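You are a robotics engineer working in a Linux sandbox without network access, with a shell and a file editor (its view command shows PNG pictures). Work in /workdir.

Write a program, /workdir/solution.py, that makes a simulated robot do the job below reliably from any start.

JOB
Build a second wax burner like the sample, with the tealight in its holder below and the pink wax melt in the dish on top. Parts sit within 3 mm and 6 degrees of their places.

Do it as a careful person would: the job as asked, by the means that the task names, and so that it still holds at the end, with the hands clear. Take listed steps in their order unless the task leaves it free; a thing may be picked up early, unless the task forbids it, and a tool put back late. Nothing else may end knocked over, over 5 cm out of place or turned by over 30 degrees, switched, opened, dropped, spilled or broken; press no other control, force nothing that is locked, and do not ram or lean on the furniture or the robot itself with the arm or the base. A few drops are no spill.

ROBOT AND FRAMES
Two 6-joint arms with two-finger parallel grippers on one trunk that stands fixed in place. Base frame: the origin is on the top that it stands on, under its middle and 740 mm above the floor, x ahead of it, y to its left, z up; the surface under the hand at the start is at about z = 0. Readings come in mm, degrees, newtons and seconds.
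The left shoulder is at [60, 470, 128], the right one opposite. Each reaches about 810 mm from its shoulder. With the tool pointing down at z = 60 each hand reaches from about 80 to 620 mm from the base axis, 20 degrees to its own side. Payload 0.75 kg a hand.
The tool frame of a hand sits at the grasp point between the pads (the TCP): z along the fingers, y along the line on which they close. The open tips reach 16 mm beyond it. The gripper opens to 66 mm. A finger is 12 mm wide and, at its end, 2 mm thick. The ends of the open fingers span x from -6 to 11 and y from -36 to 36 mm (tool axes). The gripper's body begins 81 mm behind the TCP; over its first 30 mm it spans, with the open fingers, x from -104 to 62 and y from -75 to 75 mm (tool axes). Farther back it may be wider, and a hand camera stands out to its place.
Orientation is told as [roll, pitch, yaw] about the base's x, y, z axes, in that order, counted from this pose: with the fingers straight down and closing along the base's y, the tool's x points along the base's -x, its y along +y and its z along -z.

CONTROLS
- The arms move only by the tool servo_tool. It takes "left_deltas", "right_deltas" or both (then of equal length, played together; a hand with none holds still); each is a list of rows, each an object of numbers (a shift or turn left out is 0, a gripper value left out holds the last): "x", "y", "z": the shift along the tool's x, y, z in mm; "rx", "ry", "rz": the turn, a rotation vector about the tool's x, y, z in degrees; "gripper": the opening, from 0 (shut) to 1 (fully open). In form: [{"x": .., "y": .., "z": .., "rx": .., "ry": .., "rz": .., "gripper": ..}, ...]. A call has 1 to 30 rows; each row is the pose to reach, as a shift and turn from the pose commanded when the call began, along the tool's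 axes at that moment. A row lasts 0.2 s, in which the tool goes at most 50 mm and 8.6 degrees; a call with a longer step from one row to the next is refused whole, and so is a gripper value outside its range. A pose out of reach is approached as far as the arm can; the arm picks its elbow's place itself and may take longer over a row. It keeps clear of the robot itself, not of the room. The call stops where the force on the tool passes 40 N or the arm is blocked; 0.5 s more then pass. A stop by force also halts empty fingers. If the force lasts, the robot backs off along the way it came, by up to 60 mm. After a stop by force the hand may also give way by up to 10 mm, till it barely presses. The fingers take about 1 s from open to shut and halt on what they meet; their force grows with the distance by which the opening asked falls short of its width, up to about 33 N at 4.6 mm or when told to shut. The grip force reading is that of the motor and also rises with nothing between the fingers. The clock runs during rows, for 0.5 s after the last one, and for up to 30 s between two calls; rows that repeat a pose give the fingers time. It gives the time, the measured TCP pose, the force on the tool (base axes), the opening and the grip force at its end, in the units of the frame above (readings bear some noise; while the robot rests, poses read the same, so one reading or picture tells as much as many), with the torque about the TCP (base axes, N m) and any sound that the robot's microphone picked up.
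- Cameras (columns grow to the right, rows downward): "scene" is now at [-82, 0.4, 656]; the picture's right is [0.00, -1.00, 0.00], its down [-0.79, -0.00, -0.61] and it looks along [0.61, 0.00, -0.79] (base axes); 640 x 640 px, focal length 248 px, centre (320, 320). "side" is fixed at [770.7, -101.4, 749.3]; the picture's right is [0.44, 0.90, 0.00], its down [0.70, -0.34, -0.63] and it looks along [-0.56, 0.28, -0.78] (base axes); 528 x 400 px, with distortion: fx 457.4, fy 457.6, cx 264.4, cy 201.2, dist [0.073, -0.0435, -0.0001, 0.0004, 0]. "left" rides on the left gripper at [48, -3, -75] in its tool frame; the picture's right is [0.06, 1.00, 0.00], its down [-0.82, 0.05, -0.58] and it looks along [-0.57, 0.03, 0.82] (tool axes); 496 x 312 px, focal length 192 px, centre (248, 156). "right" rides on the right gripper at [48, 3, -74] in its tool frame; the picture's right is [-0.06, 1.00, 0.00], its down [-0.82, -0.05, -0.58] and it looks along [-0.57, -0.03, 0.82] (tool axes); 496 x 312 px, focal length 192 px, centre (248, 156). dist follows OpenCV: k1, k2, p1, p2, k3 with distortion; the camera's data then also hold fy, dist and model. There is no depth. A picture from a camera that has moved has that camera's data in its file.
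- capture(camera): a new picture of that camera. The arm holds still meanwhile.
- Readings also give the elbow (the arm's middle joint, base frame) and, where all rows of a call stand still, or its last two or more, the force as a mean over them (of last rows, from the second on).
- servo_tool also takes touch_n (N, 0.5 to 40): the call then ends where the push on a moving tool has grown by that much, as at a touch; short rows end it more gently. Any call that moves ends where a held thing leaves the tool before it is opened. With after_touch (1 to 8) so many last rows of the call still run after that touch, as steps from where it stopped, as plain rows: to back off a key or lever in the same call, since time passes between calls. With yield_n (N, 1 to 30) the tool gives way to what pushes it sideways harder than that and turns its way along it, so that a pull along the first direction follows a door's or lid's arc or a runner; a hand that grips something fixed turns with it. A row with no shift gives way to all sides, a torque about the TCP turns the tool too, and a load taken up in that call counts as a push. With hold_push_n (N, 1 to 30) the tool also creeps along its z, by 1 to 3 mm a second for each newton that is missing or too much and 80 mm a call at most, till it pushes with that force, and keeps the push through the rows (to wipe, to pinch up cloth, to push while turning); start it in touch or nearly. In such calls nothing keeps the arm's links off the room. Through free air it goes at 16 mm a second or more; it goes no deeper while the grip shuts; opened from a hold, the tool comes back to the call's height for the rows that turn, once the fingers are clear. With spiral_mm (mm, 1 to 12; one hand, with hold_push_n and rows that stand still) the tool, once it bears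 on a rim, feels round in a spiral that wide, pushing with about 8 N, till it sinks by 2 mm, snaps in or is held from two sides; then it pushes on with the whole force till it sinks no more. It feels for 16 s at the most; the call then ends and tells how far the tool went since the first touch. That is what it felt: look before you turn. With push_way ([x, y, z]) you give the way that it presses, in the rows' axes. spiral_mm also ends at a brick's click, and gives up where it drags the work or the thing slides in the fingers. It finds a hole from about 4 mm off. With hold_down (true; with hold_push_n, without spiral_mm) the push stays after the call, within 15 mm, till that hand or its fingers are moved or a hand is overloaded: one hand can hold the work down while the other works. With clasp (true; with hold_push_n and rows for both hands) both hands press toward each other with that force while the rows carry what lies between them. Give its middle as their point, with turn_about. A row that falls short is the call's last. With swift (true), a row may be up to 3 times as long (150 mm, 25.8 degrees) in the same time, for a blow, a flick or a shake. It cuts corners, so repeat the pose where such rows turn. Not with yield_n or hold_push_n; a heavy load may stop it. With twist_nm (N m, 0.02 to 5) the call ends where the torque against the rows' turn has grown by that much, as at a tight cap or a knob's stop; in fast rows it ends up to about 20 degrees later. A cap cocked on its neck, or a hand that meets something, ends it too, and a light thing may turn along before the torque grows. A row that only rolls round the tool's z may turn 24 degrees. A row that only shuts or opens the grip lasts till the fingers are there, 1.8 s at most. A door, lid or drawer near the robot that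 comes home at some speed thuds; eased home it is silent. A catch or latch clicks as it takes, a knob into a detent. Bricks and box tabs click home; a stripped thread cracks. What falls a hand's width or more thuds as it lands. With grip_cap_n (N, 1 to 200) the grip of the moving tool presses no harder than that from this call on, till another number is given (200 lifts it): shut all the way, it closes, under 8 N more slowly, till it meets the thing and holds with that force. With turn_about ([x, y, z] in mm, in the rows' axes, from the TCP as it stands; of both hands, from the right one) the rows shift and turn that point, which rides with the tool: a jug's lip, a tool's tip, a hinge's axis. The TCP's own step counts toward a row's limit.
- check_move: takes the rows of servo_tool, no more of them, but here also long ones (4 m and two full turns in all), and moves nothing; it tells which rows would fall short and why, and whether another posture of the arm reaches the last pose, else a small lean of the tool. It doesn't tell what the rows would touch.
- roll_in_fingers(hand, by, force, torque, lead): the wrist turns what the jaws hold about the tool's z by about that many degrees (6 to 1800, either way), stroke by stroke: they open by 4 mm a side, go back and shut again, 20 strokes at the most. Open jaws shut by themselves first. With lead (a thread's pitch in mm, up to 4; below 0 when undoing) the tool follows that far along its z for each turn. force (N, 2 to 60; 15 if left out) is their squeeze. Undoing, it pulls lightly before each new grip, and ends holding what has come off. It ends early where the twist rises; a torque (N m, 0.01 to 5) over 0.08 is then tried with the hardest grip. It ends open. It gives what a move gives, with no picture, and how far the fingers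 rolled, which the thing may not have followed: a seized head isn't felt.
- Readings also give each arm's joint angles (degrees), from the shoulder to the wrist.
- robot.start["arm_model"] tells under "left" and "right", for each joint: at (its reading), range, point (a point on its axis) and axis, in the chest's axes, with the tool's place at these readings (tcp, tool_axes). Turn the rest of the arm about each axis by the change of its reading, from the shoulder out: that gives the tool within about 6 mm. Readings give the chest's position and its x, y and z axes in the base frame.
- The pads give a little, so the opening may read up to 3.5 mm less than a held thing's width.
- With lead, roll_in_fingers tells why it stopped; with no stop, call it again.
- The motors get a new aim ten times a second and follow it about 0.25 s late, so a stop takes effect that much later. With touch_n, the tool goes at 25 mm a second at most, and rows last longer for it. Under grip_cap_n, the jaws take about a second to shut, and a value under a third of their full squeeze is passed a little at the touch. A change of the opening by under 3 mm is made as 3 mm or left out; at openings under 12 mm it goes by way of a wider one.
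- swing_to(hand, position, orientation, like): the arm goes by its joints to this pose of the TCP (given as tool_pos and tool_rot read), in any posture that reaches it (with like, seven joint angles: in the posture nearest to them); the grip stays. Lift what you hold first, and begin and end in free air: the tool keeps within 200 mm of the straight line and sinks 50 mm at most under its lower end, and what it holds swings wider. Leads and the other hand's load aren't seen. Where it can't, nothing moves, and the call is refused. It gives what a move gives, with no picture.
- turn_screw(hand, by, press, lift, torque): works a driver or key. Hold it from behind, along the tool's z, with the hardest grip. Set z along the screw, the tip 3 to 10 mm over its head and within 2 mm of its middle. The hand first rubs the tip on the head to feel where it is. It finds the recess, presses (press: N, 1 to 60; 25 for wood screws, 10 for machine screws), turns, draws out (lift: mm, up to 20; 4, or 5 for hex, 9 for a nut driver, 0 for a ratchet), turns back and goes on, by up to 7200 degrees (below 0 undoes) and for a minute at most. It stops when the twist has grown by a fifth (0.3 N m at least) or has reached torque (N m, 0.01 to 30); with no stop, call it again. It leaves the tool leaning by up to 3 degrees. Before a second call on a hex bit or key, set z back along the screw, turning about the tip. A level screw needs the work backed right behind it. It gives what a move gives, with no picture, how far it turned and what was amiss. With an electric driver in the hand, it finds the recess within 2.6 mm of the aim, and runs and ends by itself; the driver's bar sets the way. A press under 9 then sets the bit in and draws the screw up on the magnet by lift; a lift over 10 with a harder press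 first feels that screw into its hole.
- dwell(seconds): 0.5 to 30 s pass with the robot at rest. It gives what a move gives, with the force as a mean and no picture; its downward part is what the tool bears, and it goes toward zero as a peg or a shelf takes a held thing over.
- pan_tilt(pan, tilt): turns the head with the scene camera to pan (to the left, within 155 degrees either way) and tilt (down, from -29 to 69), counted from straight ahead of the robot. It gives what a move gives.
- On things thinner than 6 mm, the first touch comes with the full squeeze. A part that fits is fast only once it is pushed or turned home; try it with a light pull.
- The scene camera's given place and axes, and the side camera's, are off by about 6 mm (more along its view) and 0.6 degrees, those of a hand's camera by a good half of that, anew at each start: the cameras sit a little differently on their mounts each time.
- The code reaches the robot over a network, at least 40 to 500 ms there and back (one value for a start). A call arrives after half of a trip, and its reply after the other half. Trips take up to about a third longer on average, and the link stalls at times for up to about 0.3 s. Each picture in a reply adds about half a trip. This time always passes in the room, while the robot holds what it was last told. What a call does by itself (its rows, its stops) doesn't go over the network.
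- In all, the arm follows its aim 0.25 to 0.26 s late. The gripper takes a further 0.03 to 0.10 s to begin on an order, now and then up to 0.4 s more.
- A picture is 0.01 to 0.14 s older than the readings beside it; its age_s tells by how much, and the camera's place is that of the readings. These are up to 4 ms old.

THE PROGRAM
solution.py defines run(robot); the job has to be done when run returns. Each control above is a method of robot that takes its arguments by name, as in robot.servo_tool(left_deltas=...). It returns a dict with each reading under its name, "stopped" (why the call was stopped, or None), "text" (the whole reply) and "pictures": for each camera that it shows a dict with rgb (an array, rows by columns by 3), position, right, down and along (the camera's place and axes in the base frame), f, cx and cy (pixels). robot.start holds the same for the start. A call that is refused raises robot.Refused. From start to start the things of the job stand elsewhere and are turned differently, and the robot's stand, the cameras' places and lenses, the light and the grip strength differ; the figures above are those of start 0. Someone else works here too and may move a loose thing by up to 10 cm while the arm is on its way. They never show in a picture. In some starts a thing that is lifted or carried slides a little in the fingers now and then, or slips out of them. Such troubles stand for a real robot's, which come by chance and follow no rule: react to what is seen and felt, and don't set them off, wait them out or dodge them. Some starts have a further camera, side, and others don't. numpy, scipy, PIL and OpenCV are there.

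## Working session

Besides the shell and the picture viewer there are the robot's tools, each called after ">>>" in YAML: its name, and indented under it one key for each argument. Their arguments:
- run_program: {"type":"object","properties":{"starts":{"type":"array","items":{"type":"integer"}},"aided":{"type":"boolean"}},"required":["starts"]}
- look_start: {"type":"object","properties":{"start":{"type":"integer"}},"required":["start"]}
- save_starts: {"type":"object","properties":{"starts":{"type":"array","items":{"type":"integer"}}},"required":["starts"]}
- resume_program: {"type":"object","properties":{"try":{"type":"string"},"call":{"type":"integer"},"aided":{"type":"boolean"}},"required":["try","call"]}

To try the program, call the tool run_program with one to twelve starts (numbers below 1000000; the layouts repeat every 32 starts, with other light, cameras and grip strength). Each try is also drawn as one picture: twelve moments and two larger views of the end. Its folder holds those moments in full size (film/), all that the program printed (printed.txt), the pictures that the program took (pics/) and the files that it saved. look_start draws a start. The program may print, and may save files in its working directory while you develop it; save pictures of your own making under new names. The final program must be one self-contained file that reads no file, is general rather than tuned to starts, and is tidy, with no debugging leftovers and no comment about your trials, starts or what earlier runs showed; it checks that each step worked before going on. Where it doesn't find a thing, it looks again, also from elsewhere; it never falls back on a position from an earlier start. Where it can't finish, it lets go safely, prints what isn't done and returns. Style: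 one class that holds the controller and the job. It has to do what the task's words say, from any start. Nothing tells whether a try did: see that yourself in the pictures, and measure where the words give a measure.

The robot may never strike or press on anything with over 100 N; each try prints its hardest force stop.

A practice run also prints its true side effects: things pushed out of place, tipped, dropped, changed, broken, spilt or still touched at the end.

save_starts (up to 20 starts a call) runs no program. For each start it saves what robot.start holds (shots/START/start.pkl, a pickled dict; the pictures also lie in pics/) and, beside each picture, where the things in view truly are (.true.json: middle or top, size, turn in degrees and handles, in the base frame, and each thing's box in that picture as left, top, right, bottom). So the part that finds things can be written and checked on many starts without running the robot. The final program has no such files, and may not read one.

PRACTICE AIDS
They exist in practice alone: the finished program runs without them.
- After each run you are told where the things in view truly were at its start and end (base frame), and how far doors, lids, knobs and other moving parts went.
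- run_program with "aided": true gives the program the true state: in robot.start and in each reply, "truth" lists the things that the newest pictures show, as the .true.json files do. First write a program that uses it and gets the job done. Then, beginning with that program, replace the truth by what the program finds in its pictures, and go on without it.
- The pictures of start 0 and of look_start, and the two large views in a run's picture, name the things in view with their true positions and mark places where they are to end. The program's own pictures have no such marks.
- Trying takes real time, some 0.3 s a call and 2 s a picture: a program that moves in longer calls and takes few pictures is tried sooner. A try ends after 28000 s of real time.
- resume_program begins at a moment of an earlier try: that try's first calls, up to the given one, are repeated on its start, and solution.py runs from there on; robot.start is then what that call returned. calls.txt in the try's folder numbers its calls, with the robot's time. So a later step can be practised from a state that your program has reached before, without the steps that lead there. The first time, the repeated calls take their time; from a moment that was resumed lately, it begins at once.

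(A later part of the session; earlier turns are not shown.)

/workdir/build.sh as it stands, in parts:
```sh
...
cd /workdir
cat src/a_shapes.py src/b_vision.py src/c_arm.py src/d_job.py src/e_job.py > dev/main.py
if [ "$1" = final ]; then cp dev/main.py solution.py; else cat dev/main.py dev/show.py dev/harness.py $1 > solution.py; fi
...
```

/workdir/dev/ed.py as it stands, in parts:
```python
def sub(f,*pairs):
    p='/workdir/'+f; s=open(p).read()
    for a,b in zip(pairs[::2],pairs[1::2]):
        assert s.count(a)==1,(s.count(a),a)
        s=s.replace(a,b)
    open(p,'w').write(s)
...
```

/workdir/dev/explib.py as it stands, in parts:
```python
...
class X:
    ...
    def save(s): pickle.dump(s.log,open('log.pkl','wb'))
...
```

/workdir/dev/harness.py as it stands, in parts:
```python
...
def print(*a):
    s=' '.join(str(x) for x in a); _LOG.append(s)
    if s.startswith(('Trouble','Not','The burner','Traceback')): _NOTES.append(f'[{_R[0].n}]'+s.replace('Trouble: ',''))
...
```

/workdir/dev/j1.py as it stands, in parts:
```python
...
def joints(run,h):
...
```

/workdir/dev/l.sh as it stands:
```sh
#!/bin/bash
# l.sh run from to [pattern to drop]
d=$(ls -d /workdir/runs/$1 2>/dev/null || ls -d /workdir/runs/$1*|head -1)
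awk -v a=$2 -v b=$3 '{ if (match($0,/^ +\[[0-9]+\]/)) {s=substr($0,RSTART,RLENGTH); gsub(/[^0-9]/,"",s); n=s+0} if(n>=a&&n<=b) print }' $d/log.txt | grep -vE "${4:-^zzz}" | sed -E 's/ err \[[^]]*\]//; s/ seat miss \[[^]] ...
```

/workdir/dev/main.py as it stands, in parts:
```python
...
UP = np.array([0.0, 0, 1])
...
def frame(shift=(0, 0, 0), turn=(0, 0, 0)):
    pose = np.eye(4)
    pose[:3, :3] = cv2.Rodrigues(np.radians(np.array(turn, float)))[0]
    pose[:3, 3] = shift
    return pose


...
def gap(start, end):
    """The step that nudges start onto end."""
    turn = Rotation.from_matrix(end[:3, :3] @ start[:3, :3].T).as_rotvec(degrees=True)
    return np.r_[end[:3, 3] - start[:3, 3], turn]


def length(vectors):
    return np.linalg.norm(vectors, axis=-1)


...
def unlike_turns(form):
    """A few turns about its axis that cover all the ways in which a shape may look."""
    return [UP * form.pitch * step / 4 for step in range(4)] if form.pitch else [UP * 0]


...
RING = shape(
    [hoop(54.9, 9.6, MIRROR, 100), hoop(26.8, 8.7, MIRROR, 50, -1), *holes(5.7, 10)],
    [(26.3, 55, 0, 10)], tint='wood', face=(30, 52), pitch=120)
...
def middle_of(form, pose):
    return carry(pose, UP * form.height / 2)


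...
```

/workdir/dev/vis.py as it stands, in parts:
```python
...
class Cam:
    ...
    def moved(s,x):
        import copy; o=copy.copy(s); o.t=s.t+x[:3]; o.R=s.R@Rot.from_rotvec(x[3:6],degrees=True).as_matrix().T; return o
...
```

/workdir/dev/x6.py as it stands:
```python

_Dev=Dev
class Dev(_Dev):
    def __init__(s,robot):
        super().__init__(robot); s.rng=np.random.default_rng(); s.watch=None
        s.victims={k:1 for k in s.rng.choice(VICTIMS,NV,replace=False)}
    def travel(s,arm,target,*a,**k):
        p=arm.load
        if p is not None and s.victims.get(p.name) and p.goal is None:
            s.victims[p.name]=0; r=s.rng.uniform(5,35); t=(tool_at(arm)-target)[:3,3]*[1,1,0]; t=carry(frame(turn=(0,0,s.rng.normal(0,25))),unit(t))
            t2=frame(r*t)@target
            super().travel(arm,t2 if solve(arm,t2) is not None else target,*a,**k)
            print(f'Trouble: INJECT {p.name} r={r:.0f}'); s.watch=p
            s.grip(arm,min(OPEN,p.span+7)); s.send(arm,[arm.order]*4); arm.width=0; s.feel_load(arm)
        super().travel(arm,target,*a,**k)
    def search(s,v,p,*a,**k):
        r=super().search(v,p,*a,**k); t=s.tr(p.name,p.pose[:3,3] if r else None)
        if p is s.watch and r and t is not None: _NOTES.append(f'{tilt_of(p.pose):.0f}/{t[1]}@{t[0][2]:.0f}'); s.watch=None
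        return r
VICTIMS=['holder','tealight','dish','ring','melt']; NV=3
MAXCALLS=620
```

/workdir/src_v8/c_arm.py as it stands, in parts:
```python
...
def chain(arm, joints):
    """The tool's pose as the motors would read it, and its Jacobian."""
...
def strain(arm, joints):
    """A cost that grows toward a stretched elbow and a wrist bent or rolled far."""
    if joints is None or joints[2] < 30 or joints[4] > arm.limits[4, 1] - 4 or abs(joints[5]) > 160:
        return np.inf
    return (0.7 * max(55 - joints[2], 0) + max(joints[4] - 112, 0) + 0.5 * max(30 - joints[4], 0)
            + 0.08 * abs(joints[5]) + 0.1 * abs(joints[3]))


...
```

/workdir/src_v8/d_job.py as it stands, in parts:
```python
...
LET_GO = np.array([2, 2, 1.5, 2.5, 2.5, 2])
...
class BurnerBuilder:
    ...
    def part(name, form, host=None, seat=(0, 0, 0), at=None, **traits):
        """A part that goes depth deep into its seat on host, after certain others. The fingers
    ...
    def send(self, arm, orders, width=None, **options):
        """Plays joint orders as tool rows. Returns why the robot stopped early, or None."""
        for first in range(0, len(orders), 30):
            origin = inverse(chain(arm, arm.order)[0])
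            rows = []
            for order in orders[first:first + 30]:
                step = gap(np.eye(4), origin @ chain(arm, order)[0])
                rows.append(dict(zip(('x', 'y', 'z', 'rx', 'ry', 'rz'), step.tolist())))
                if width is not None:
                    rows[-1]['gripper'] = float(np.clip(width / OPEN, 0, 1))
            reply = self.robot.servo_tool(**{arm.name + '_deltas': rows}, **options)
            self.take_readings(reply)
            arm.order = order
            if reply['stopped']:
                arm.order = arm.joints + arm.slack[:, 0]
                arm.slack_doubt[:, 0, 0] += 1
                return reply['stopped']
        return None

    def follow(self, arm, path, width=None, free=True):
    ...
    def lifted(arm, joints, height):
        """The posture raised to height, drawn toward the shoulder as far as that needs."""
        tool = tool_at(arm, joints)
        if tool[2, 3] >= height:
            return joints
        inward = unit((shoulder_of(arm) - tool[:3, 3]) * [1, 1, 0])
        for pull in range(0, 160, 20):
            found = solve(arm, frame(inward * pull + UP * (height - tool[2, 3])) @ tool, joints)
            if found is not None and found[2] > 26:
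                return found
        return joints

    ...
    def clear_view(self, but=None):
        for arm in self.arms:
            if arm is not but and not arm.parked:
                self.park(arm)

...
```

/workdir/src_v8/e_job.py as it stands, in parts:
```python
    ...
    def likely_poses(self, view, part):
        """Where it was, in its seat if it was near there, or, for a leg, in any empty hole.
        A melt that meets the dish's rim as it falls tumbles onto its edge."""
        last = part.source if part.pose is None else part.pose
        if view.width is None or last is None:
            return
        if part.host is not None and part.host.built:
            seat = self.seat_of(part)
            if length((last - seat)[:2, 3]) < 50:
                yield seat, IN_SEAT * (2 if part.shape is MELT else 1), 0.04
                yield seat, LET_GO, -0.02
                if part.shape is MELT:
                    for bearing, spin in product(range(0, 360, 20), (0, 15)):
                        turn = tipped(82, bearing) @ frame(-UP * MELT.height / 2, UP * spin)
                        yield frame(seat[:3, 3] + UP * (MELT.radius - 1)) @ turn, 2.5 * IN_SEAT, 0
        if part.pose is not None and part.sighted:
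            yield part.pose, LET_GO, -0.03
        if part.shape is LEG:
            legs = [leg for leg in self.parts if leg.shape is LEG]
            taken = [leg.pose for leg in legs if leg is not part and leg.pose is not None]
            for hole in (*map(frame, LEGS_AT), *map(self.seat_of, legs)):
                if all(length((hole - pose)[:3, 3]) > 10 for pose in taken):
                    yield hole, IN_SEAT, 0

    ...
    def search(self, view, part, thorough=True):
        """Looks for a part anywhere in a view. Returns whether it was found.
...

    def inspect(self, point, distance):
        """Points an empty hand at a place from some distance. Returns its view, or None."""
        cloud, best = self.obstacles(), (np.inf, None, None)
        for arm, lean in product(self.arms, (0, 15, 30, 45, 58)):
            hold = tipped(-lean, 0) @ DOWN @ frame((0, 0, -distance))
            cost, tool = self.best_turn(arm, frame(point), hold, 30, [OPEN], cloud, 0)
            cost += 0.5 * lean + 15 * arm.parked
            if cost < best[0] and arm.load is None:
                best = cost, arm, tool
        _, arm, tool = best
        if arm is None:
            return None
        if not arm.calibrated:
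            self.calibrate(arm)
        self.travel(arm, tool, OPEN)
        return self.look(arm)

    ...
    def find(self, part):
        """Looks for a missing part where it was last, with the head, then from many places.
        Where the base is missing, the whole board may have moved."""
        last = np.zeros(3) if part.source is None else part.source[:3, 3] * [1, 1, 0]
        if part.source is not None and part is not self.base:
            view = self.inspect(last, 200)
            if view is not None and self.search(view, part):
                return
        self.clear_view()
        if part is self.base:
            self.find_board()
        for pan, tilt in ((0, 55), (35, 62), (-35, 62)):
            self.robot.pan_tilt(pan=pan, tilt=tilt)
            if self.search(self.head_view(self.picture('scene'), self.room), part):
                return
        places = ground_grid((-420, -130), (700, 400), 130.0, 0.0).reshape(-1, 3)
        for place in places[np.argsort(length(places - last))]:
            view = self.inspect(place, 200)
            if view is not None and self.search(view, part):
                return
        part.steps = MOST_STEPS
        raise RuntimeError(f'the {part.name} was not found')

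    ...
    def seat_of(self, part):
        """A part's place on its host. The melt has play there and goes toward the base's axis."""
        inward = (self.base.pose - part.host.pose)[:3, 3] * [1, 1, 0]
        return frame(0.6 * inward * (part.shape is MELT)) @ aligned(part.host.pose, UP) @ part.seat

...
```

View /workdir/runs/046_start4/L073.jpg

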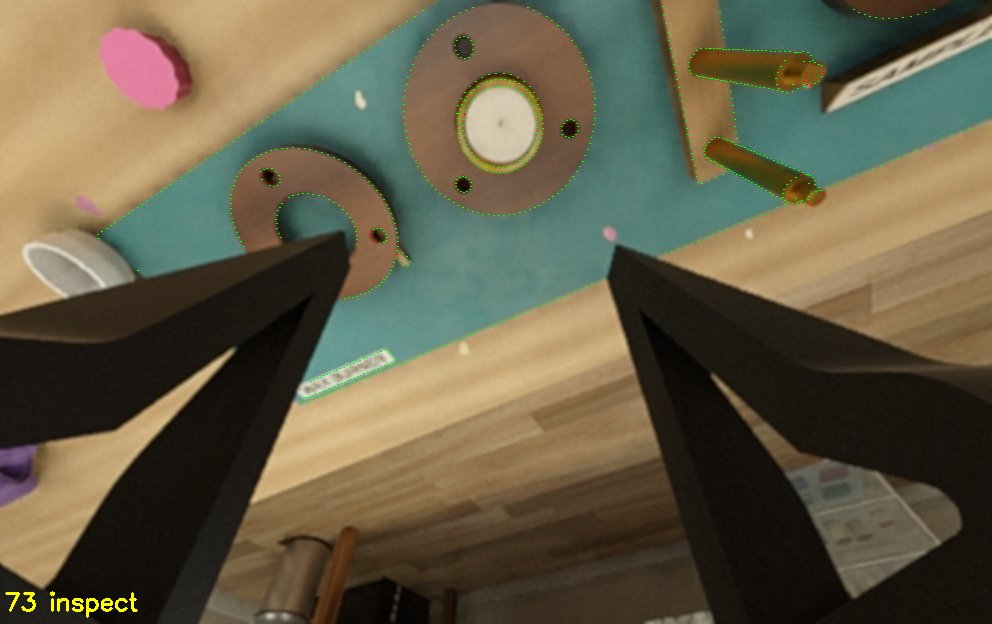

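```bash
cd /workdir && cat dev/ed.py && python3 - <<'E'
import sys; sys.path.insert(0,'dev')
from ed import *
sub('src/c_arm.py','''    """A cost that grows toward a stretched elbow and a wrist bent or rolled far."""
    if joints is None or joints[2] < 30 or joints[4] > arm.limits[4, 1] - 4 or abs(joints[5]) > 160:
        return np.inf
''','''    """A cost that grows toward a stretched elbow and a wrist that is straight, or bent or
    rolled far. The arm cannot be led through a straight wrist."""
    if (joints is None or joints[2] < 30 or not 8 < joints[4] < arm.limits[4, 1] - 4
            or abs(joints[5]) > 160):
        return np.inf
''')
sub('src/d_job.py','''            arm.order = order
            if reply['stopped']:
                arm.order = arm.joints + arm.slack[:, 0]
                arm.slack_doubt[:, 0, 0] += 1
                return reply['stopped']
        return None
''','''            arm.order, stopped = order, reply['stopped']
            lag = gap(chain(arm, arm.joints)[0], chain(arm, order)[0])
            if length(lag[:3]) > 35 or np.abs(order - arm.joints).max() > 10:
                stopped = stopped or 'it did not get where it was sent'
            if stopped or 'out of reach' in reply['text']:
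                arm.order = arm.joints + arm.slack[:, 0]
                arm.slack_doubt[:, 0, 0] += 1
            if stopped:
                return stopped
        return None
''','''            if found is not None and found[2] > 26:''','''            if found is not None and found[2] > 26 and found[4] > 5:''')
sub('src/e_job.py','''        A melt that meets the dish's rim as it falls tumbles onto its edge."""''',
'''        A melt that meets the dish's rim as it falls tumbles onto its edge, and a ring that
        meets only two legs slides down and leans against them."""''',
'''        if part.pose is not None and part.sighted:
            yield part.pose, LET_GO, -0.03
''','''        if part.shape is RING and part.grasp is not None:
            for bearing, spin in product((30, 150, 270), unlike_turns(RING)):
                middle = self.base.pose @ frame(turn=UP * bearing) @ frame((48, 0, 52), (0, 65, 0))
                yield middle @ frame(-UP * RING.height / 2, spin), 2 * LET_GO, -0.02
        if part.pose is not None and part.sighted:
            yield part.pose, LET_GO, -0.03
''','''    def inspect(self, point, distance):
        """Points an empty hand at a place from some distance. Returns its view, or None."""''',
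'''    def inspect(self, point, distance, slant=0):
        """Points an empty hand at a place from some distance, leaning by about slant.
        Returns its view, or None."""''',
'''            cost += 0.5 * lean + 15 * arm.parked''','''            cost += 0.5 * abs(lean - slant) + 15 * arm.parked''',
'''        Where the base is missing, the whole board may have moved."""''',
'''        Where the base is missing, the whole board may have moved. What seems to have fallen
        into its seat gets a second look from aslant: from above, a wedged part looks seated
        and the holder's glaring floor looks like the tealight."""''',
'''            if view is not None and self.search(view, part):
                return
        self.clear_view()''','''            if view is not None and self.search(view, part):
                if part.host.built and length((part.pose - self.seat_of(part))[:2, 3]) < 8:
                    view = self.inspect(middle_of(part.shape, part.pose), 90, 30) or view
                    self.search(view, part)
                return
        self.clear_view()''')
E
sed -i "s/^VICTIMS=.*/VICTIMS=['tealight','ring']; NV=2/" dev/x6.py
sed -i 's/r=s.rng.uniform(5,35)/r=s.rng.uniform(8,32)/' dev/x6.py
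grep -n "out of reach\|text" start0/*.txt 2>/dev/null | head -3; ./build.sh dev/x6.py
```

```text
def sub(f,*pairs):
    p='/workdir/'+f; s=open(p).read()
    for a,b in zip(pairs[::2],pairs[1::2]):
        assert s.count(a)==1,(s.count(a),a)
        s=s.replace(a,b)
    open(p,'w').write(s)
def between(f,a,b,new):
    p='/workdir/'+f; s=open(p).read(); assert s.count(a)==1,(s.count(a),a); i=s.index(a); j=s.index(b,i+1) if b else len(s)
    open(p,'w').write(s[:i]+new+s[j:])
1957 solution.py
```

>>> run_program:
  starts: [2,4,9,13,16,25,27,30]
  aided: true

```text
start 2: the program ran to its end; ended at 659 s after 341 calls; force stops 0; side effects: none; picture: runs/047_start2/film.png
truly, at the start (base frame, mm): burner base middle [347.0, 170.0, 18.0], turned 90.0 degrees; brass leg middle [420.0, 282.0, 65.0], turned 90.0 degrees; brass leg middle [370.0, 282.0, 65.0], turned 90.0 degrees; brass leg middle [320.0, 282.0, 65.0], turned 90.0 degrees; tealight holder middle [447.0, 112.0, 18.0], turned 90.0 degrees; white tealight middle [509.0, -67.0, 16.0], turned 90.0 degrees; burner ring middle [350.0, 28.0, 23.0], turned 90.0 degrees; melt dish middle [312.0, -139.0, 20.0], turned -135.0 degrees; pink wax melt middle [427.0, -139.0, 15.0], turned -87.0 degrees; sample burner middle [345.0, 398.0, 70.0], turned 90.0 degrees; teal kit board middle [385.0, 170.0, 15.0], turned 90.0 degrees
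truly, at the end (base frame, mm): burner base middle [347.0, 170.0, 18.0], turned 90.0 degrees; brass leg middle [368.0, 206.0, 67.0], turned 53.0 degrees; brass leg middle [368.0, 134.0, 67.0], turned 65.0 degrees; brass leg middle [305.0, 170.0, 67.0], turned 76.0 degrees; tealight holder middle [347.0, 170.0, 31.0], turned 90.0 degrees; white tealight middle [347.0, 170.0, 38.0], turned 145.0 degrees; burner ring middle [347.0, 170.0, 112.0], turned -30.0 degrees; melt dish middle [347.0, 169.0, 118.0], turned -67.0 degrees; pink wax melt middle [347.0, 170.0, 118.0], turned 29.0 degrees; sample burner middle [345.0, 398.0, 70.0], turned 90.0 degrees; purple t-shirt middle [334.0, -502.0, 33.0], its own corners (two of the hem, then the upper outer ends) [[361.0, -458.0, 35.0], [370.0, -481.0, 1.0], [328.0, -542.0, 1.0], [310.0, -385.0, 11.0]], the middle of its top edge [272.0, -495.0, 2.0], 18% lying open; red tape gun middle [196.0, 729.0, 29.0], turned 100.0 degrees; teal kit board middle [385.0, 170.0, 15.0], turned 90.0 degrees
[24]holder slipped | [73]INJECT tealight r=29 | [77]tealight slipped | 22/21@44 | [187]ring slipped | [203]ring slipped | [341]The burner is built. calls 341 time 658.9 cpu 69

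start 4: the program ran to its end; ended at 705 s after 328 calls; force stops 0; side effects: none; picture: runs/047_start4/film.png
truly, at the start (base frame, mm): burner base middle [369.0, 185.0, 18.0], turned 87.0 degrees; brass leg middle [448.0, 293.0, 65.0], turned 87.0 degrees; brass leg middle [398.0, 295.0, 65.0], turned 87.0 degrees; brass leg middle [348.0, 298.0, 65.0], turned 87.0 degrees; tealight holder middle [466.0, 122.0, 18.0], turned 87.0 degrees; white tealight middle [518.0, 27.0, 17.0], turned 77.0 degrees; burner ring middle [365.0, 43.0, 23.0], turned 87.0 degrees; melt dish middle [300.0, -134.0, 18.0], turned 76.0 degrees; pink wax melt middle [245.0, 23.0, 9.0], turned -97.0 degrees; sample burner middle [379.0, 412.0, 70.0], turned 87.0 degrees; teal kit board middle [407.0, 183.0, 15.0], turned 87.0 degrees
truly, at the end (base frame, mm): burner base middle [369.0, 185.0, 18.0], turned 87.0 degrees; brass leg middle [393.0, 219.0, 67.0], turned 56.0 degrees; brass leg middle [388.0, 147.0, 67.0], turned 71.0 degrees; brass leg middle [327.0, 187.0, 67.0], turned 73.0 degrees; tealight holder middle [369.0, 185.0, 31.0], turned 86.0 degrees; white tealight middle [369.0, 185.0, 37.0], turned -1.0 degrees; burner ring middle [369.0, 184.0, 112.0], turned -153.0 degrees; melt dish middle [369.0, 184.0, 118.0], turned 87.0 degrees; pink wax melt middle [370.0, 184.0, 118.0], turned -64.0 degrees; sample burner middle [379.0, 412.0, 70.0], turned 87.0 degrees; purple t-shirt middle [335.0, -502.0, 33.0], its own corners (two of the hem, then the upper outer ends) [[361.0, -458.0, 35.0], [370.0, -481.0, 1.0], [328.0, -542.0, 1.0], [310.0, -385.0, 11.0]], the middle of its top edge [272.0, -495.0, 2.0], 18% lying open; teal kit board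 middle [407.0, 183.0, 15.0], turned 87.0 degrees
truly, parts that move: brown shipping carton left top flap turns from 90 (shut) to 0 (open) degrees: 0 at the start, 0 to 0 on the way, 0 at the end; brown shipping carton front top flap turns from 90 (shut) to 0 (open) degrees: 0 at the start, 0 to 0 on the way, 0 at the end; brown shipping carton left wall turns from 90 (shut) to 0 (open) degrees: 2 at the start, 2 to 2 on the way, 2 at the end
[55]INJECT tealight r=28 | [59]tealight slipped | 0/162@20 | [64]tealight lies otherwise | [68]tealight lies otherwise | [77]tealight lies otherwise | [192]INJECT ring r=24 | [196]ring slipped | 0/22@34 | [203]ring is not where it was | [328]The burner is built. calls 328 time 704.8 cpu 131

start 9: the program ran to its end; ended at 721 s after 350 calls; force stops 0; side effects: none; picture: runs/047_start9/film.png
truly, at the start (base frame, mm): burner base middle [343.0, 235.0, 18.0], turned 92.0 degrees; brass leg middle [412.0, 350.0, 65.0], turned 92.0 degrees; brass leg middle [362.0, 348.0, 65.0], turned 92.0 degrees; brass leg middle [312.0, 346.0, 65.0], turned 92.0 degrees; tealight holder middle [507.0, 31.0, 14.0], turned -115.0 degrees; white tealight middle [452.0, 99.0, 21.0], turned 92.0 degrees; burner ring middle [351.0, 93.0, 23.0], turned 92.0 degrees; melt dish middle [301.0, -26.0, 22.0], turned 156.0 degrees; pink wax melt middle [450.0, -70.0, 15.0], turned -167.0 degrees; purple t-shirt middle [334.0, -502.0, 33.0], its own corners (two of the hem, then the upper outer ends) [[361.0, -458.0, 35.0], [370.0, -481.0, 1.0], [328.0, -542.0, 1.0], [310.0, -385.0, 11.0]], the middle of its top edge [272.0, -495.0, 2.0], 18% lying open; teal kit board middle [381.0, 236.0, 15.0], turned 92.0 degrees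; sample burner middle [334.0, 463.0, 70.0], turned 92.0 degrees
truly, at the end (base frame, mm): burner base middle [351.0, 229.0, 18.0], turned 90.0 degrees; brass leg middle [372.0, 265.0, 67.0], turned 44.0 degrees; brass leg middle [372.0, 193.0, 67.0], turned 69.0 degrees; brass leg middle [309.0, 229.0, 67.0], turned 75.0 degrees; tealight holder middle [351.0, 229.0, 31.0], turned 130.0 degrees; white tealight middle [351.0, 229.0, 38.0], turned 78.0 degrees; burner ring middle [354.0, 215.0, 124.0], turned 90.0 degrees; melt dish middle [301.0, -27.0, 22.0], turned 156.0 degrees; pink wax melt middle [450.0, -70.0, 15.0], turned -167.0 degrees; sample burner middle [334.0, 463.0, 70.0], turned 92.0 degrees; purple t-shirt middle [334.0, -502.0, 33.0], its own corners (two of the hem, then the upper outer ends) [[361.0, -458.0, 35.0], [370.0, -481.0, 1.0], [328.0, -542.0, 1.0], [310.0, -385.0, 11.0]], the middle of its top edge [272.0, -495.0, 2.0], 18% lying open; teal kit board middle [381.0, 236.0, 15.0], turned 92.0 degrees; red tape gun middle [196.0, 729.0, 29.0], turned 100.0 degrees
truly, parts that move: brown shipping carton left top flap turns from 90 (shut) to 0 (open) degrees: 0 at the start, 0 to 0 on the way, 0 at the end; brown shipping carton front top flap turns from 90 (shut) to 0 (open) degrees: 0 at the start, 0 to 0 on the way, 0 at the end; brown shipping carton left wall turns from 90 (shut) to 0 (open) degrees: 2 at the start, 2 to 2 on the way, 2 at the end; brown shipping carton left bottom flap turns from 90 (shut) to 0 (open) degrees: 0 at the start, 0 to 0 on the way, 0 at the end
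[16]holder lies otherwise | [122]holder does not go in | [177]INJECT tealight r=23 | [181]tealight slipped | 0/0@51 | [280]INJECT ring r=9 | [284]ring slipped | 0/0@124 | [291]ring is not where it was | [349]ring was not found | [350]Not done: ring, dish, melt calls 350 time 720.6 cpu 157

start 13: the program ran to its end; ended at 1340 s after 542 calls; force stops 0; side effects: none; picture: runs/047_start13/film.png
truly, at the start (base frame, mm): burner base middle [379.0, 155.0, 18.0], turned 91.0 degrees; brass leg middle [449.0, 268.0, 65.0], turned 91.0 degrees; brass leg middle [399.0, 267.0, 65.0], turned 91.0 degrees; brass leg middle [349.0, 266.0, 65.0], turned 91.0 degrees; tealight holder middle [254.0, 316.0, 9.0], turned -44.0 degrees; white tealight middle [489.0, 38.0, 21.0], turned -75.0 degrees; burner ring middle [385.0, 13.0, 23.0], turned 91.0 degrees; melt dish middle [490.0, -140.0, 22.0], turned -144.0 degrees; pink wax melt middle [525.0, -50.0, 18.0], turned 86.0 degrees; sample burner middle [372.0, 383.0, 70.0], turned 91.0 degrees; teal kit board middle [417.0, 156.0, 15.0], turned 91.0 degrees
truly, at the end (base frame, mm): burner base middle [379.0, 155.0, 18.0], turned 91.0 degrees; brass leg middle [399.0, 191.0, 67.0], turned 60.0 degrees; brass leg middle [400.0, 119.0, 67.0], turned 75.0 degrees; brass leg middle [337.0, 155.0, 67.0], turned 76.0 degrees; tealight holder middle [379.0, 154.0, 31.0], turned 30.0 degrees; white tealight middle [379.0, 154.0, 38.0], turned -92.0 degrees; burner ring middle [378.0, 155.0, 112.0], turned 91.0 degrees; melt dish middle [378.0, 154.0, 118.0], turned -85.0 degrees; pink wax melt middle [378.0, 154.0, 118.0], turned -179.0 degrees; sample burner middle [372.0, 383.0, 70.0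], turned 91.0 degrees; purple t-shirt middle [334.0, -502.0, 33.0], its own corners (two of the hem, then the upper outer ends) [[361.0, -458.0, 35.0], [370.0, -481.0, 1.0], [328.0, -542.0, 1.0], [310.0, -385.0, 11.0]], the middle of its top edge [272.0, -495.0, 2.0], 18% lying open; teal kit board middle [417.0, 156.0, 15.0], turned 91.0 degrees
truly, parts that move: brown shipping carton left top flap turns from 90 (shut) to 0 (open) degrees: 0 at the start, 0 to 0 on the way, 0 at the end; brown shipping carton front top flap turns from 90 (shut) to 0 (open) degrees: 0 at the start, 0 to 0 on the way, 0 at the end; brown shipping carton left wall turns from 90 (shut) to 0 (open) degrees: 2 at the start, 2 to 2 on the way, 2 at the end; brown shipping carton left bottom flap turns from 90 (shut) to 0 (open) degrees: 0 at the start, 0 to 0 on the way, 0 at the end
[52]INJECT tealight r=15 | [56]tealight slipped | 0/0@51 | [171]INJECT ring r=13 | [175]ring slipped | 0/0@124 | [184]ring is not where it was | [237]ring is not where it was | [288]ring is not where it was | [341]ring is not where it was | [352]ring is not where it was | [542]The burner is built. calls 542 time 1340.0 cpu 473

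start 16: the program ran to its end; ended at 560 s after 254 calls; force stops 0; side effects: none; picture: runs/047_start16/film.png
truly, at the start (base frame, mm): burner base middle [358.0, 233.0, 18.0], turned 95.0 degrees; brass leg middle [420.0, 351.0, 65.0], turned 95.0 degrees; brass leg middle [370.0, 347.0, 65.0], turned 95.0 degrees; brass leg middle [320.0, 342.0, 65.0], turned 95.0 degrees; tealight holder middle [481.0, 361.0, 18.0], turned -146.0 degrees; white tealight middle [425.0, -124.0, 12.0], turned -137.0 degrees; burner ring middle [374.0, 92.0, 23.0], turned 95.0 degrees; melt dish middle [271.0, -123.0, 13.0], turned 167.0 degrees; pink wax melt middle [495.0, -14.0, 18.0], turned 13.0 degrees; purple t-shirt middle [335.0, -502.0, 33.0], its own corners (two of the hem, then the upper outer ends) [[361.0, -458.0, 35.0], [370.0, -481.0, 1.0], [328.0, -542.0, 1.0], [310.0, -385.0, 11.0]], the middle of its top edge [272.0, -495.0, 2.0], 18% lying open; sample burner middle [334.0, 460.0, 70.0], turned 95.0 degrees; teal kit board middle [396.0, 237.0, 15.0], turned 95.0 degrees
truly, at the end (base frame, mm): burner base middle [358.0, 233.0, 18.0], turned 95.0 degrees; brass leg middle [375.0, 271.0, 67.0], turned 65.0 degrees; brass leg middle [382.0, 199.0, 67.0], turned 80.0 degrees; brass leg middle [317.0, 229.0, 67.0], turned 65.0 degrees; tealight holder middle [358.0, 234.0, 31.0], turned -144.0 degrees; white tealight middle [358.0, 233.0, 38.0], turned 8.0 degrees; burner ring middle [357.0, 211.0, 124.0], turned 95.0 degrees; melt dish middle [271.0, -123.0, 13.0], turned 167.0 degrees; pink wax melt middle [495.0, -14.0, 18.0], turned 13.0 degrees; sample burner middle [334.0, 460.0, 70.0], turned 95.0 degrees; purple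 t-shirt middle [335.0, -502.0, 33.0], its own corners (two of the hem, then the upper outer ends) [[361.0, -458.0, 35.0], [370.0, -481.0, 1.0], [328.0, -542.0, 1.0], [310.0, -385.0, 11.0]], the middle of its top edge [272.0, -495.0, 2.0], 18% lying open; teal kit board middle [396.0, 237.0, 15.0], turned 95.0 degrees
truly, parts that move: brown shipping carton left top flap turns from 90 (shut) to 0 (open) degrees: 0 at the start, 0 to 0 on the way, 0 at the end; brown shipping carton front top flap turns from 90 (shut) to 0 (open) degrees: 0 at the start, 0 to 0 on the way, 0 at the end; brown shipping carton left wall turns from 90 (shut) to 0 (open) degrees: 2 at the start, 2 to 2 on the way, 2 at the end; brown shipping carton left bottom flap turns from 90 (shut) to 0 (open) degrees: 0 at the start, 0 to 0 on the way, 0 at the end
[62]INJECT tealight r=16 | [66]tealight slipped | 47/44@47 | [177]INJECT ring r=21 | [181]ring slipped | 0/0@124 | [188]ring is not where it was | [195]ring is not where it was | [253]ring was not found | [254]Not done: ring, dish, melt calls 254 time 560.0 cpu 186

start 25: the program ran to its end; ended at 758 s after 332 calls; force stops 0; side effects: none; picture: runs/047_start25/film.png
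truly, at the start (base frame, mm): burner base middle [373.0, 212.0, 18.0], turned 82.0 degrees; brass leg middle [462.0, 313.0, 65.0], turned 82.0 degrees; brass leg middle [412.0, 320.0, 65.0], turned 82.0 degrees; brass leg middle [363.0, 327.0, 65.0], turned 82.0 degrees; tealight holder middle [518.0, 317.0, 18.0], turned 2.0 degrees; white tealight middle [502.0, 37.0, 18.0], turned 164.0 degrees; burner ring middle [356.0, 72.0, 23.0], turned 82.0 degrees; melt dish middle [286.0, -72.0, 22.0], turned 153.0 degrees; pink wax melt middle [480.0, -27.0, 18.0], turned -7.0 degrees; purple t-shirt middle [335.0, -502.0, 33.0], its own corners (two of the hem, then the upper outer ends) [[361.0, -458.0, 35.0], [370.0, -481.0, 1.0], [328.0, -542.0, 1.0], [310.0, -385.0, 11.0]], the middle of its top edge [272.0, -495.0, 2.0], 18% lying open; sample burner middle [404.0, 438.0, 70.0], turned 82.0 degrees; teal kit board middle [411.0, 207.0, 15.0], turned 82.0 degrees
truly, at the end (base frame, mm): burner base middle [374.0, 212.0, 18.0], turned 82.0 degrees; brass leg middle [400.0, 245.0, 67.0], turned 96.0 degrees; brass leg middle [390.0, 173.0, 67.0], turned 66.0 degrees; brass leg middle [333.0, 219.0, 67.0], turned 67.0 degrees; tealight holder middle [374.0, 213.0, 31.0], turned 2.0 degrees; white tealight middle [373.0, 214.0, 38.0], turned -80.0 degrees; burner ring middle [374.0, 212.0, 112.0], turned -159.0 degrees; melt dish middle [374.0, 212.0, 118.0], turned -177.0 degrees; pink wax melt middle [374.0, 212.0, 118.0], turned 52.0 degrees; sample burner middle [404.0, 438.0, 70.0], turned 82.0 degrees; purple t-shirt middle [335.0, -502.0, 33.0], its own corners (two of the hem, then the upper outer ends) [[361.0, -458.0, 35.0], [370.0, -481.0, 1.0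], [328.0, -542.0, 1.0], [310.0, -385.0, 11.0]], the middle of its top edge [272.0, -495.0, 2.0], 18% lying open; teal kit board middle [411.0, 207.0, 15.0], turned 82.0 degrees; red tape gun middle [196.0, 729.0, 29.0], turned 100.0 degrees
truly, parts that move: brown shipping carton left top flap turns from 90 (shut) to 0 (open) degrees: 0 at the start, 0 to 0 on the way, 0 at the end; brown shipping carton front top flap turns from 90 (shut) to 0 (open) degrees: 0 at the start, 0 to 0 on the way, 0 at the end; brown shipping carton left wall turns from 90 (shut) to 0 (open) degrees: 2 at the start, 2 to 2 on the way, 2 at the end
[58]INJECT tealight r=20 | [62]tealight slipped | 0/0@51 | [177]INJECT ring r=21 | [181]ring slipped | 0/22@34 | [188]ring is not where it was | [332]The burner is built. calls 332 time 757.6 cpu 135

start 27: the program ran to its end; ended at 685 s after 286 calls; force stops 0; side effects: none; picture: runs/047_start27/film.png
truly, at the start (base frame, mm): burner base middle [210.0, 9.0, 18.0], turned -92.0 degrees; brass leg middle [134.0, -101.0, 65.0], turned -92.0 degrees; brass leg middle [184.0, -103.0, 65.0], turned -92.0 degrees; brass leg middle [234.0, -104.0, 65.0], turned -92.0 degrees; tealight holder middle [112.0, 69.0, 18.0], turned -92.0 degrees; white tealight middle [92.0, -116.0, 21.0], turned 79.0 degrees; burner ring middle [211.0, 151.0, 23.0], turned -92.0 degrees; melt dish middle [227.0, 287.0, 22.0], turned 81.0 degrees; pink wax melt middle [91.0, 166.0, 18.0], turned 110.0 degrees; teal kit board middle [172.0, 10.0, 15.0], turned -92.0 degrees; sample burner middle [206.0, -219.0, 70.0], turned -92.0 degrees
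truly, at the end (base frame, mm): burner base middle [210.0, 9.0, 18.0], turned -92.0 degrees; brass leg middle [188.0, -27.0, 67.0], turned -91.0 degrees; brass leg middle [191.0, 46.0, 67.0], turned -107.0 degrees; brass leg middle [252.0, 7.0, 67.0], turned -62.0 degrees; tealight holder middle [210.0, 9.0, 31.0], turned -61.0 degrees; white tealight middle [210.0, 9.0, 38.0], turned 125.0 degrees; burner ring middle [208.0, 23.0, 124.0], turned -93.0 degrees; melt dish middle [227.0, 287.0, 22.0], turned 81.0 degrees; pink wax melt middle [91.0, 166.0, 18.0], turned 110.0 degrees; red tape gun middle [354.0, -529.0, 29.0], turned -80.0 degrees; brown shipping carton left top flap middle [220.0, -660.0, 9.0], turned to 0.0 degrees (shut 90.0, open 0.0); sample burner middle [206.0, -219.0, 70.0], turned -92.0 degrees; brown shipping carton front top flap middle [224.0, -695.0, 2.0], turned to 0.0 degrees (shut 90.0, open 0.0); purple t-shirt middle [215.0, 702.0, 33.0], its own corners (two of the hem, then the upper outer ends) [[189.0, 658.0, 35.0], [180.0, 681.0, 1.0], [222.0, 742.0, 1.0], [240.0, 585.0, 11.0]], the middle of its top edge [278.0, 695.0, 2.0], 18% lying open; brown shipping carton left wall middle [130.0, -660.0, 9.0], turned to 2.0 degrees (shut 90.0, open 0.0); brown shipping carton left bottom flap middle [40.0, -660.0, 9.0], turned to 0.0 degrees (shut 90.0, open 0.0)
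truly, parts that move: brown shipping carton front bottom flap turns from 90 (shut) to 0 (open) degrees: 0 at the start, 0 to 0 on the way, 0 at the end; brown shipping carton left top flap turns from 90 (shut) to 0 (open) degrees: 0 at the start, 0 to 0 on the way, 0 at the end; brown shipping carton front top flap turns from 90 (shut) to 0 (open) degrees: 0 at the start, 0 to 0 on the way, 0 at the end; brown shipping carton left wall turns from 90 (shut) to 0 (open) degrees: 2 at the start, 2 to 2 on the way, 2 at the end; brown shipping carton left bottom flap turns from 90 (shut) to 0 (open) degrees: 0 at the start, 0 to 0 on the way, 0 at the end
[55]tealight slipped | [69]INJECT tealight r=21 | [73]tealight slipped | 0/0@51 | [187]INJECT ring r=11 | [191]ring slipped | 0/0@124 | [202]ring is not where it was | [224]ring is not where it was | [285]ring was not found | [286]Not done: ring, dish, melt calls 286 time 684.4 cpu 194

start 30: the program ran to its end; ended at 531 s after 241 calls; force stops 0; side effects: none; picture: runs/047_start30/film.png
truly, at the start (base frame, mm): burner base middle [203.0, 30.0, 18.0], turned -90.0 degrees; brass leg middle [130.0, -82.0, 65.0], turned -90.0 degrees; brass leg middle [180.0, -82.0, 65.0], turned -90.0 degrees; brass leg middle [230.0, -82.0, 65.0], turned -90.0 degrees; tealight holder middle [103.0, 88.0, 18.0], turned -90.0 degrees; white tealight middle [29.0, 247.0, 12.0], turned -29.0 degrees; burner ring middle [200.0, 172.0, 23.0], turned -90.0 degrees; melt dish middle [303.0, 289.0, 13.0], turned 12.0 degrees; pink wax melt middle [107.0, 223.0, 18.0], turned -113.0 degrees; red tape gun middle [354.0, -529.0, 29.0], turned -80.0 degrees; brown shipping carton left top flap middle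 [220.0, -660.0, 9.0], turned to 0.0 degrees (shut 90.0, open 0.0); sample burner middle [205.0, -198.0, 70.0], turned -90.0 degrees; brown shipping carton left wall middle [130.0, -660.0, 9.0], turned to 2.0 degrees (shut 90.0, open 0.0); carton leaflet middle [619.0, -780.0, 133.0], turned -90.0 degrees; brown shipping carton middle [130.0, -695.0, 2.0], turned -90.0 degrees; purple t-shirt middle [215.0, 702.0, 33.0], its own corners (two of the hem, then the upper outer ends) [[189.0, 658.0, 35.0], [180.0, 681.0, 1.0], [222.0, 742.0, 1.0], [240.0, 585.0, 11.0]], the middle of its top edge [278.0, 695.0, 2.0], 18% lying open
truly, at the end (base frame, mm): burner base middle [203.0, 30.0, 18.0], turned -90.0 degrees; brass leg middle [182.0, -6.0, 67.0], turned -105.0 degrees; brass leg middle [182.0, 67.0, 67.0], turned -105.0 degrees; brass leg middle [245.0, 30.0, 67.0], turned 44.0 degrees; tealight holder middle [203.0, 30.0, 31.0], turned -59.0 degrees; white tealight middle [203.0, 30.0, 38.0], turned 61.0 degrees; burner ring middle [212.0, 49.0, 124.0], turned -90.0 degrees; melt dish middle [303.0, 289.0, 13.0], turned 12.0 degrees; pink wax melt middle [107.0, 223.0, 18.0], turned -113.0 degrees; red tape gun middle [354.0, -529.0, 29.0], turned -80.0 degrees; brown shipping carton left top flap middle [220.0, -660.0, 9.0], turned to 0.0 degrees (shut 90.0, open 0.0); brown shipping carton front top flap middle [224.0, -695.0, 2.0], turned to 0.0 degrees (shut 90.0, open 0.0); sample burner middle [205.0, -198.0, 70.0], turned -90.0 degrees; brown shipping carton left wall middle [130.0, -660.0, 9.0], turned to 2.0 degrees (shut 90.0, open 0.0); brown shipping carton middle [130.0, -695.0, 2.0], turned -90.0 degrees; brown shipping carton left bottom flap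 middle [40.0, -660.0, 9.0], turned to 0.0 degrees (shut 90.0, open 0.0)
truly, parts that move: brown shipping carton left top flap turns from 90 (shut) to 0 (open) degrees: 0 at the start, 0 to 0 on the way, 0 at the end; brown shipping carton left wall turns from 90 (shut) to 0 (open) degrees: 2 at the start, 2 to 2 on the way, 2 at the end; brown shipping carton left bottom flap turns from 90 (shut) to 0 (open) degrees: 0 at the start, 0 to 0 on the way, 0 at the end; brown shipping carton front top flap turns from 90 (shut) to 0 (open) degrees: 0 at the start, 0 to 0 on the way, 0 at the end
[46]INJECT tealight r=21 | [50]tealight slipped | 0/0@51 | [168]INJECT ring r=21 | [172]ring slipped | 0/0@124 | [179]ring is not where it was | [239]ring was not found | [241]Not done: ring, dish, melt calls 241 time 530.5 cpu 157
```

```bash
cd /workdir && ./dev/l.sh 047_start16 182 197 'line<|settle' | cut -c1-210; echo; ./dev/l.sh 047_start30 173 182 'line<|settle' | cut -c1-210; python3 -c "
from PIL import Image
import glob
f=sorted(glob.glob('runs/047_start16/L18[2-9].jpg'))[:3]+sorted(glob.glob('runs/047_start30/L17[3-9].jpg'))[:3]
print(f)
ims=[Image.open(x).resize((620,390)) for x in f]
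W=Image.new('RGB',(1240,390*((len(ims)+1)//2)))
for i,im in enumerate(ims): W.paste(im,(620*(i%2),390*(i//2)))
W.save('pics/z.png')"
```

```text
 [182] travel n=8 miss [0.3 0.5 2.3 -0.5 0 0.1] F [1.3 -1.1 0.1] w 66.0
 [183] look left inspect tool [-21.6 43.9 205.7] w 66.0 corr [-2.1 -0.3 0.9 0.3 -0.2 -0.] hits 483/793 base:0.56/89 holder:0.35/110 tealight:0.37/67 leg 1:0.18/92 leg 2:0.83/96 leg 3:0.69/96
 search ring False 0.94/118 TRUE [-22.5 41.1 124.] tilt 0
 [184] park n=14 miss [-1.3 2.3 1.8 -0.6 1. 0.] F [-0.7 -0.2 -0.2] w 66.0
 search ring True [437.2 139.7 0.] ax(-0.0,-0.0) 0.62/192 TRUE [-22.5 41.1 124.] tilt 0
== ring sight 186 294.4
 [187] travel n=13 miss [-1.4 -0.7 -1.5 -0.1 0.3 -0.3] F [0.2 0.8 1.7] w 66.0
 [188] look left inspect tool [437.9 140.7 169.] w 66.0 corr [2.1 1.7 -0.1 -0.1 0 -0.] hits 98/103 
 ring at [437.2 139.7 0.] ax(-0.0,-0.0) TRUE-est [-459.7 -98.6 119.] tilt 0 base [-0.6 0.3 -0.]
 search ring False 0.62/192 TRUE [-22.5 41.1 124.] tilt 0
Trouble: the ring is not where it was
== ring find 188 298.9
 [189] travel n=3 miss [-0.5 1.9 -1.6 0.3 0.4 -0.1] F [-1.4 -0.7 -0.8] w 66.0
 [190] look left inspect tool [436.8 142. 196.8] w 66.0 corr [0.1 0.4 -1.6 -0.2 0.2 0.1] hits 145/149 
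 search ring False 0.62/192 TRUE [-22.5 41.1 124.] tilt 0
 [191] park n=12 miss [1.1 -2. -1.4 0.4 -0.4 0.4] F [0.8 -0.3 -1.4] w 66.0
 search ring True [501.1 147.5 0.] ax(0.0,-0.0) 0.59/147 TRUE [-22.5 41.1 124.] tilt 0
== ring sight 193 315.4
 [194] travel n=15 miss [-1.4 -1.6 -1.3 -0.6 0.7 0.2] F [-0.4 0.1 -0.4] w 66.0
 [195] look left inspect tool [499.5 145.6 171.6] w 66.0 corr [-0.2 -0.2 0.4 0.1 0 -0.] hits 0/0 
 ring at [501.1 147.5 0.] ax(0.0,-0.0) TRUE-est [-523.6 -106.3 119.] tilt 0 base [-0.6 0.3 -0.]
 search ring False 0.59/147 TRUE [-22.5 41.1 124.] tilt 0
Trouble: the ring is not where it was
== ring find 195 320.1
 [196] travel n=3 miss [-1.5 0.5 0.2 0.2 -0.1 -0.3] F [0.2 -0.9 -1.2] w 66.0
 [197] look left inspect tool [499.6 147.9 200.4] w 66.0 corr [0 0 0 0. 0 -0.] hits 0/0 
 search ring False 0.59/147 TRUE [-22.5 41.1 124.] tilt 0

 [173] travel n=8 miss [1.2 -0.1 -2. 0.1 0.2 -0.4] F [0.2 -1.3 0.4] w 65.9
 [174] look left inspect tool [-17.9 46.2 200.6] w 65.9 corr [0.1 -0.9 0.2 -0.1 0 -0.2] hits 531/876 base:0.31/102 holder:0.79/110 tealight:0.79/67 leg 1:0.66/96 leg 2:0.00/92 leg 3:0.24/74
 search ring False 0.96/112 TRUE [-19. 47. 124.] tilt 0
 [175] park n=23 miss [2.5 -2.8 5.2 1.6 -1. -0.3] F [0.7 0.8 1.3] w 65.9
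 search ring True [471.2 145.5 0.] ax(-0.0,-0.0) 0.60/192 TRUE [-19. 47. 124.] tilt 0
== ring sight 177 294.6
 [178] travel n=7 miss [-0.2 1.3 -2.4 -0.4 -0.2 -0.] F [0.6 -0.4 -1.1] w 65.9
 [179] look right inspect tool [470.9 146.7 157.1] w 65.9 corr [-0.1 -0.2 0 0.1 0 -0.] hits 12/12 
 ring at [471.2 145.5 0.] ax(-0.0,-0.0) TRUE-est [-490.2 -98.5 119.] tilt 0 base [0.8 -0.9 -0.]
 search ring False 0.60/192 TRUE [-19. 47. 124.] tilt 0
Trouble: the ring is not where it was
== ring find 179 297.7
 [180] travel n=3 miss [-0.2 -2.1 2.1 0.3 -0.1 -0.] F [-1.1 0.7 -1.8] w 65.9
 [181] look right inspect tool [471. 143.4 202.2] w 65.9 corr [0 0 0 0 0 -0.] hits 23/23 
 search ring False 0.60/192 TRUE [-19. 47. 124.] tilt 0
 [182] park n=5 miss [-0.9 0.2 -0.8 -0.3 0.1 -0.1] F [-0.6 0.7 -0.1] w 65.9
 search ring False 0.60/192 TRUE [-19. 47. 124.] tilt 0
 search ring False 0.60/192 TRUE [-19. 47. 124.] tilt 0
 search ring False 0.60/192 TRUE [-19. 47. 124.] tilt 0
['runs/047_start16/L183.jpg', 'runs/047_start16/L188.jpg', 'runs/047_start30/L174.jpg', 'runs/047_start30/L179.jpg']
```

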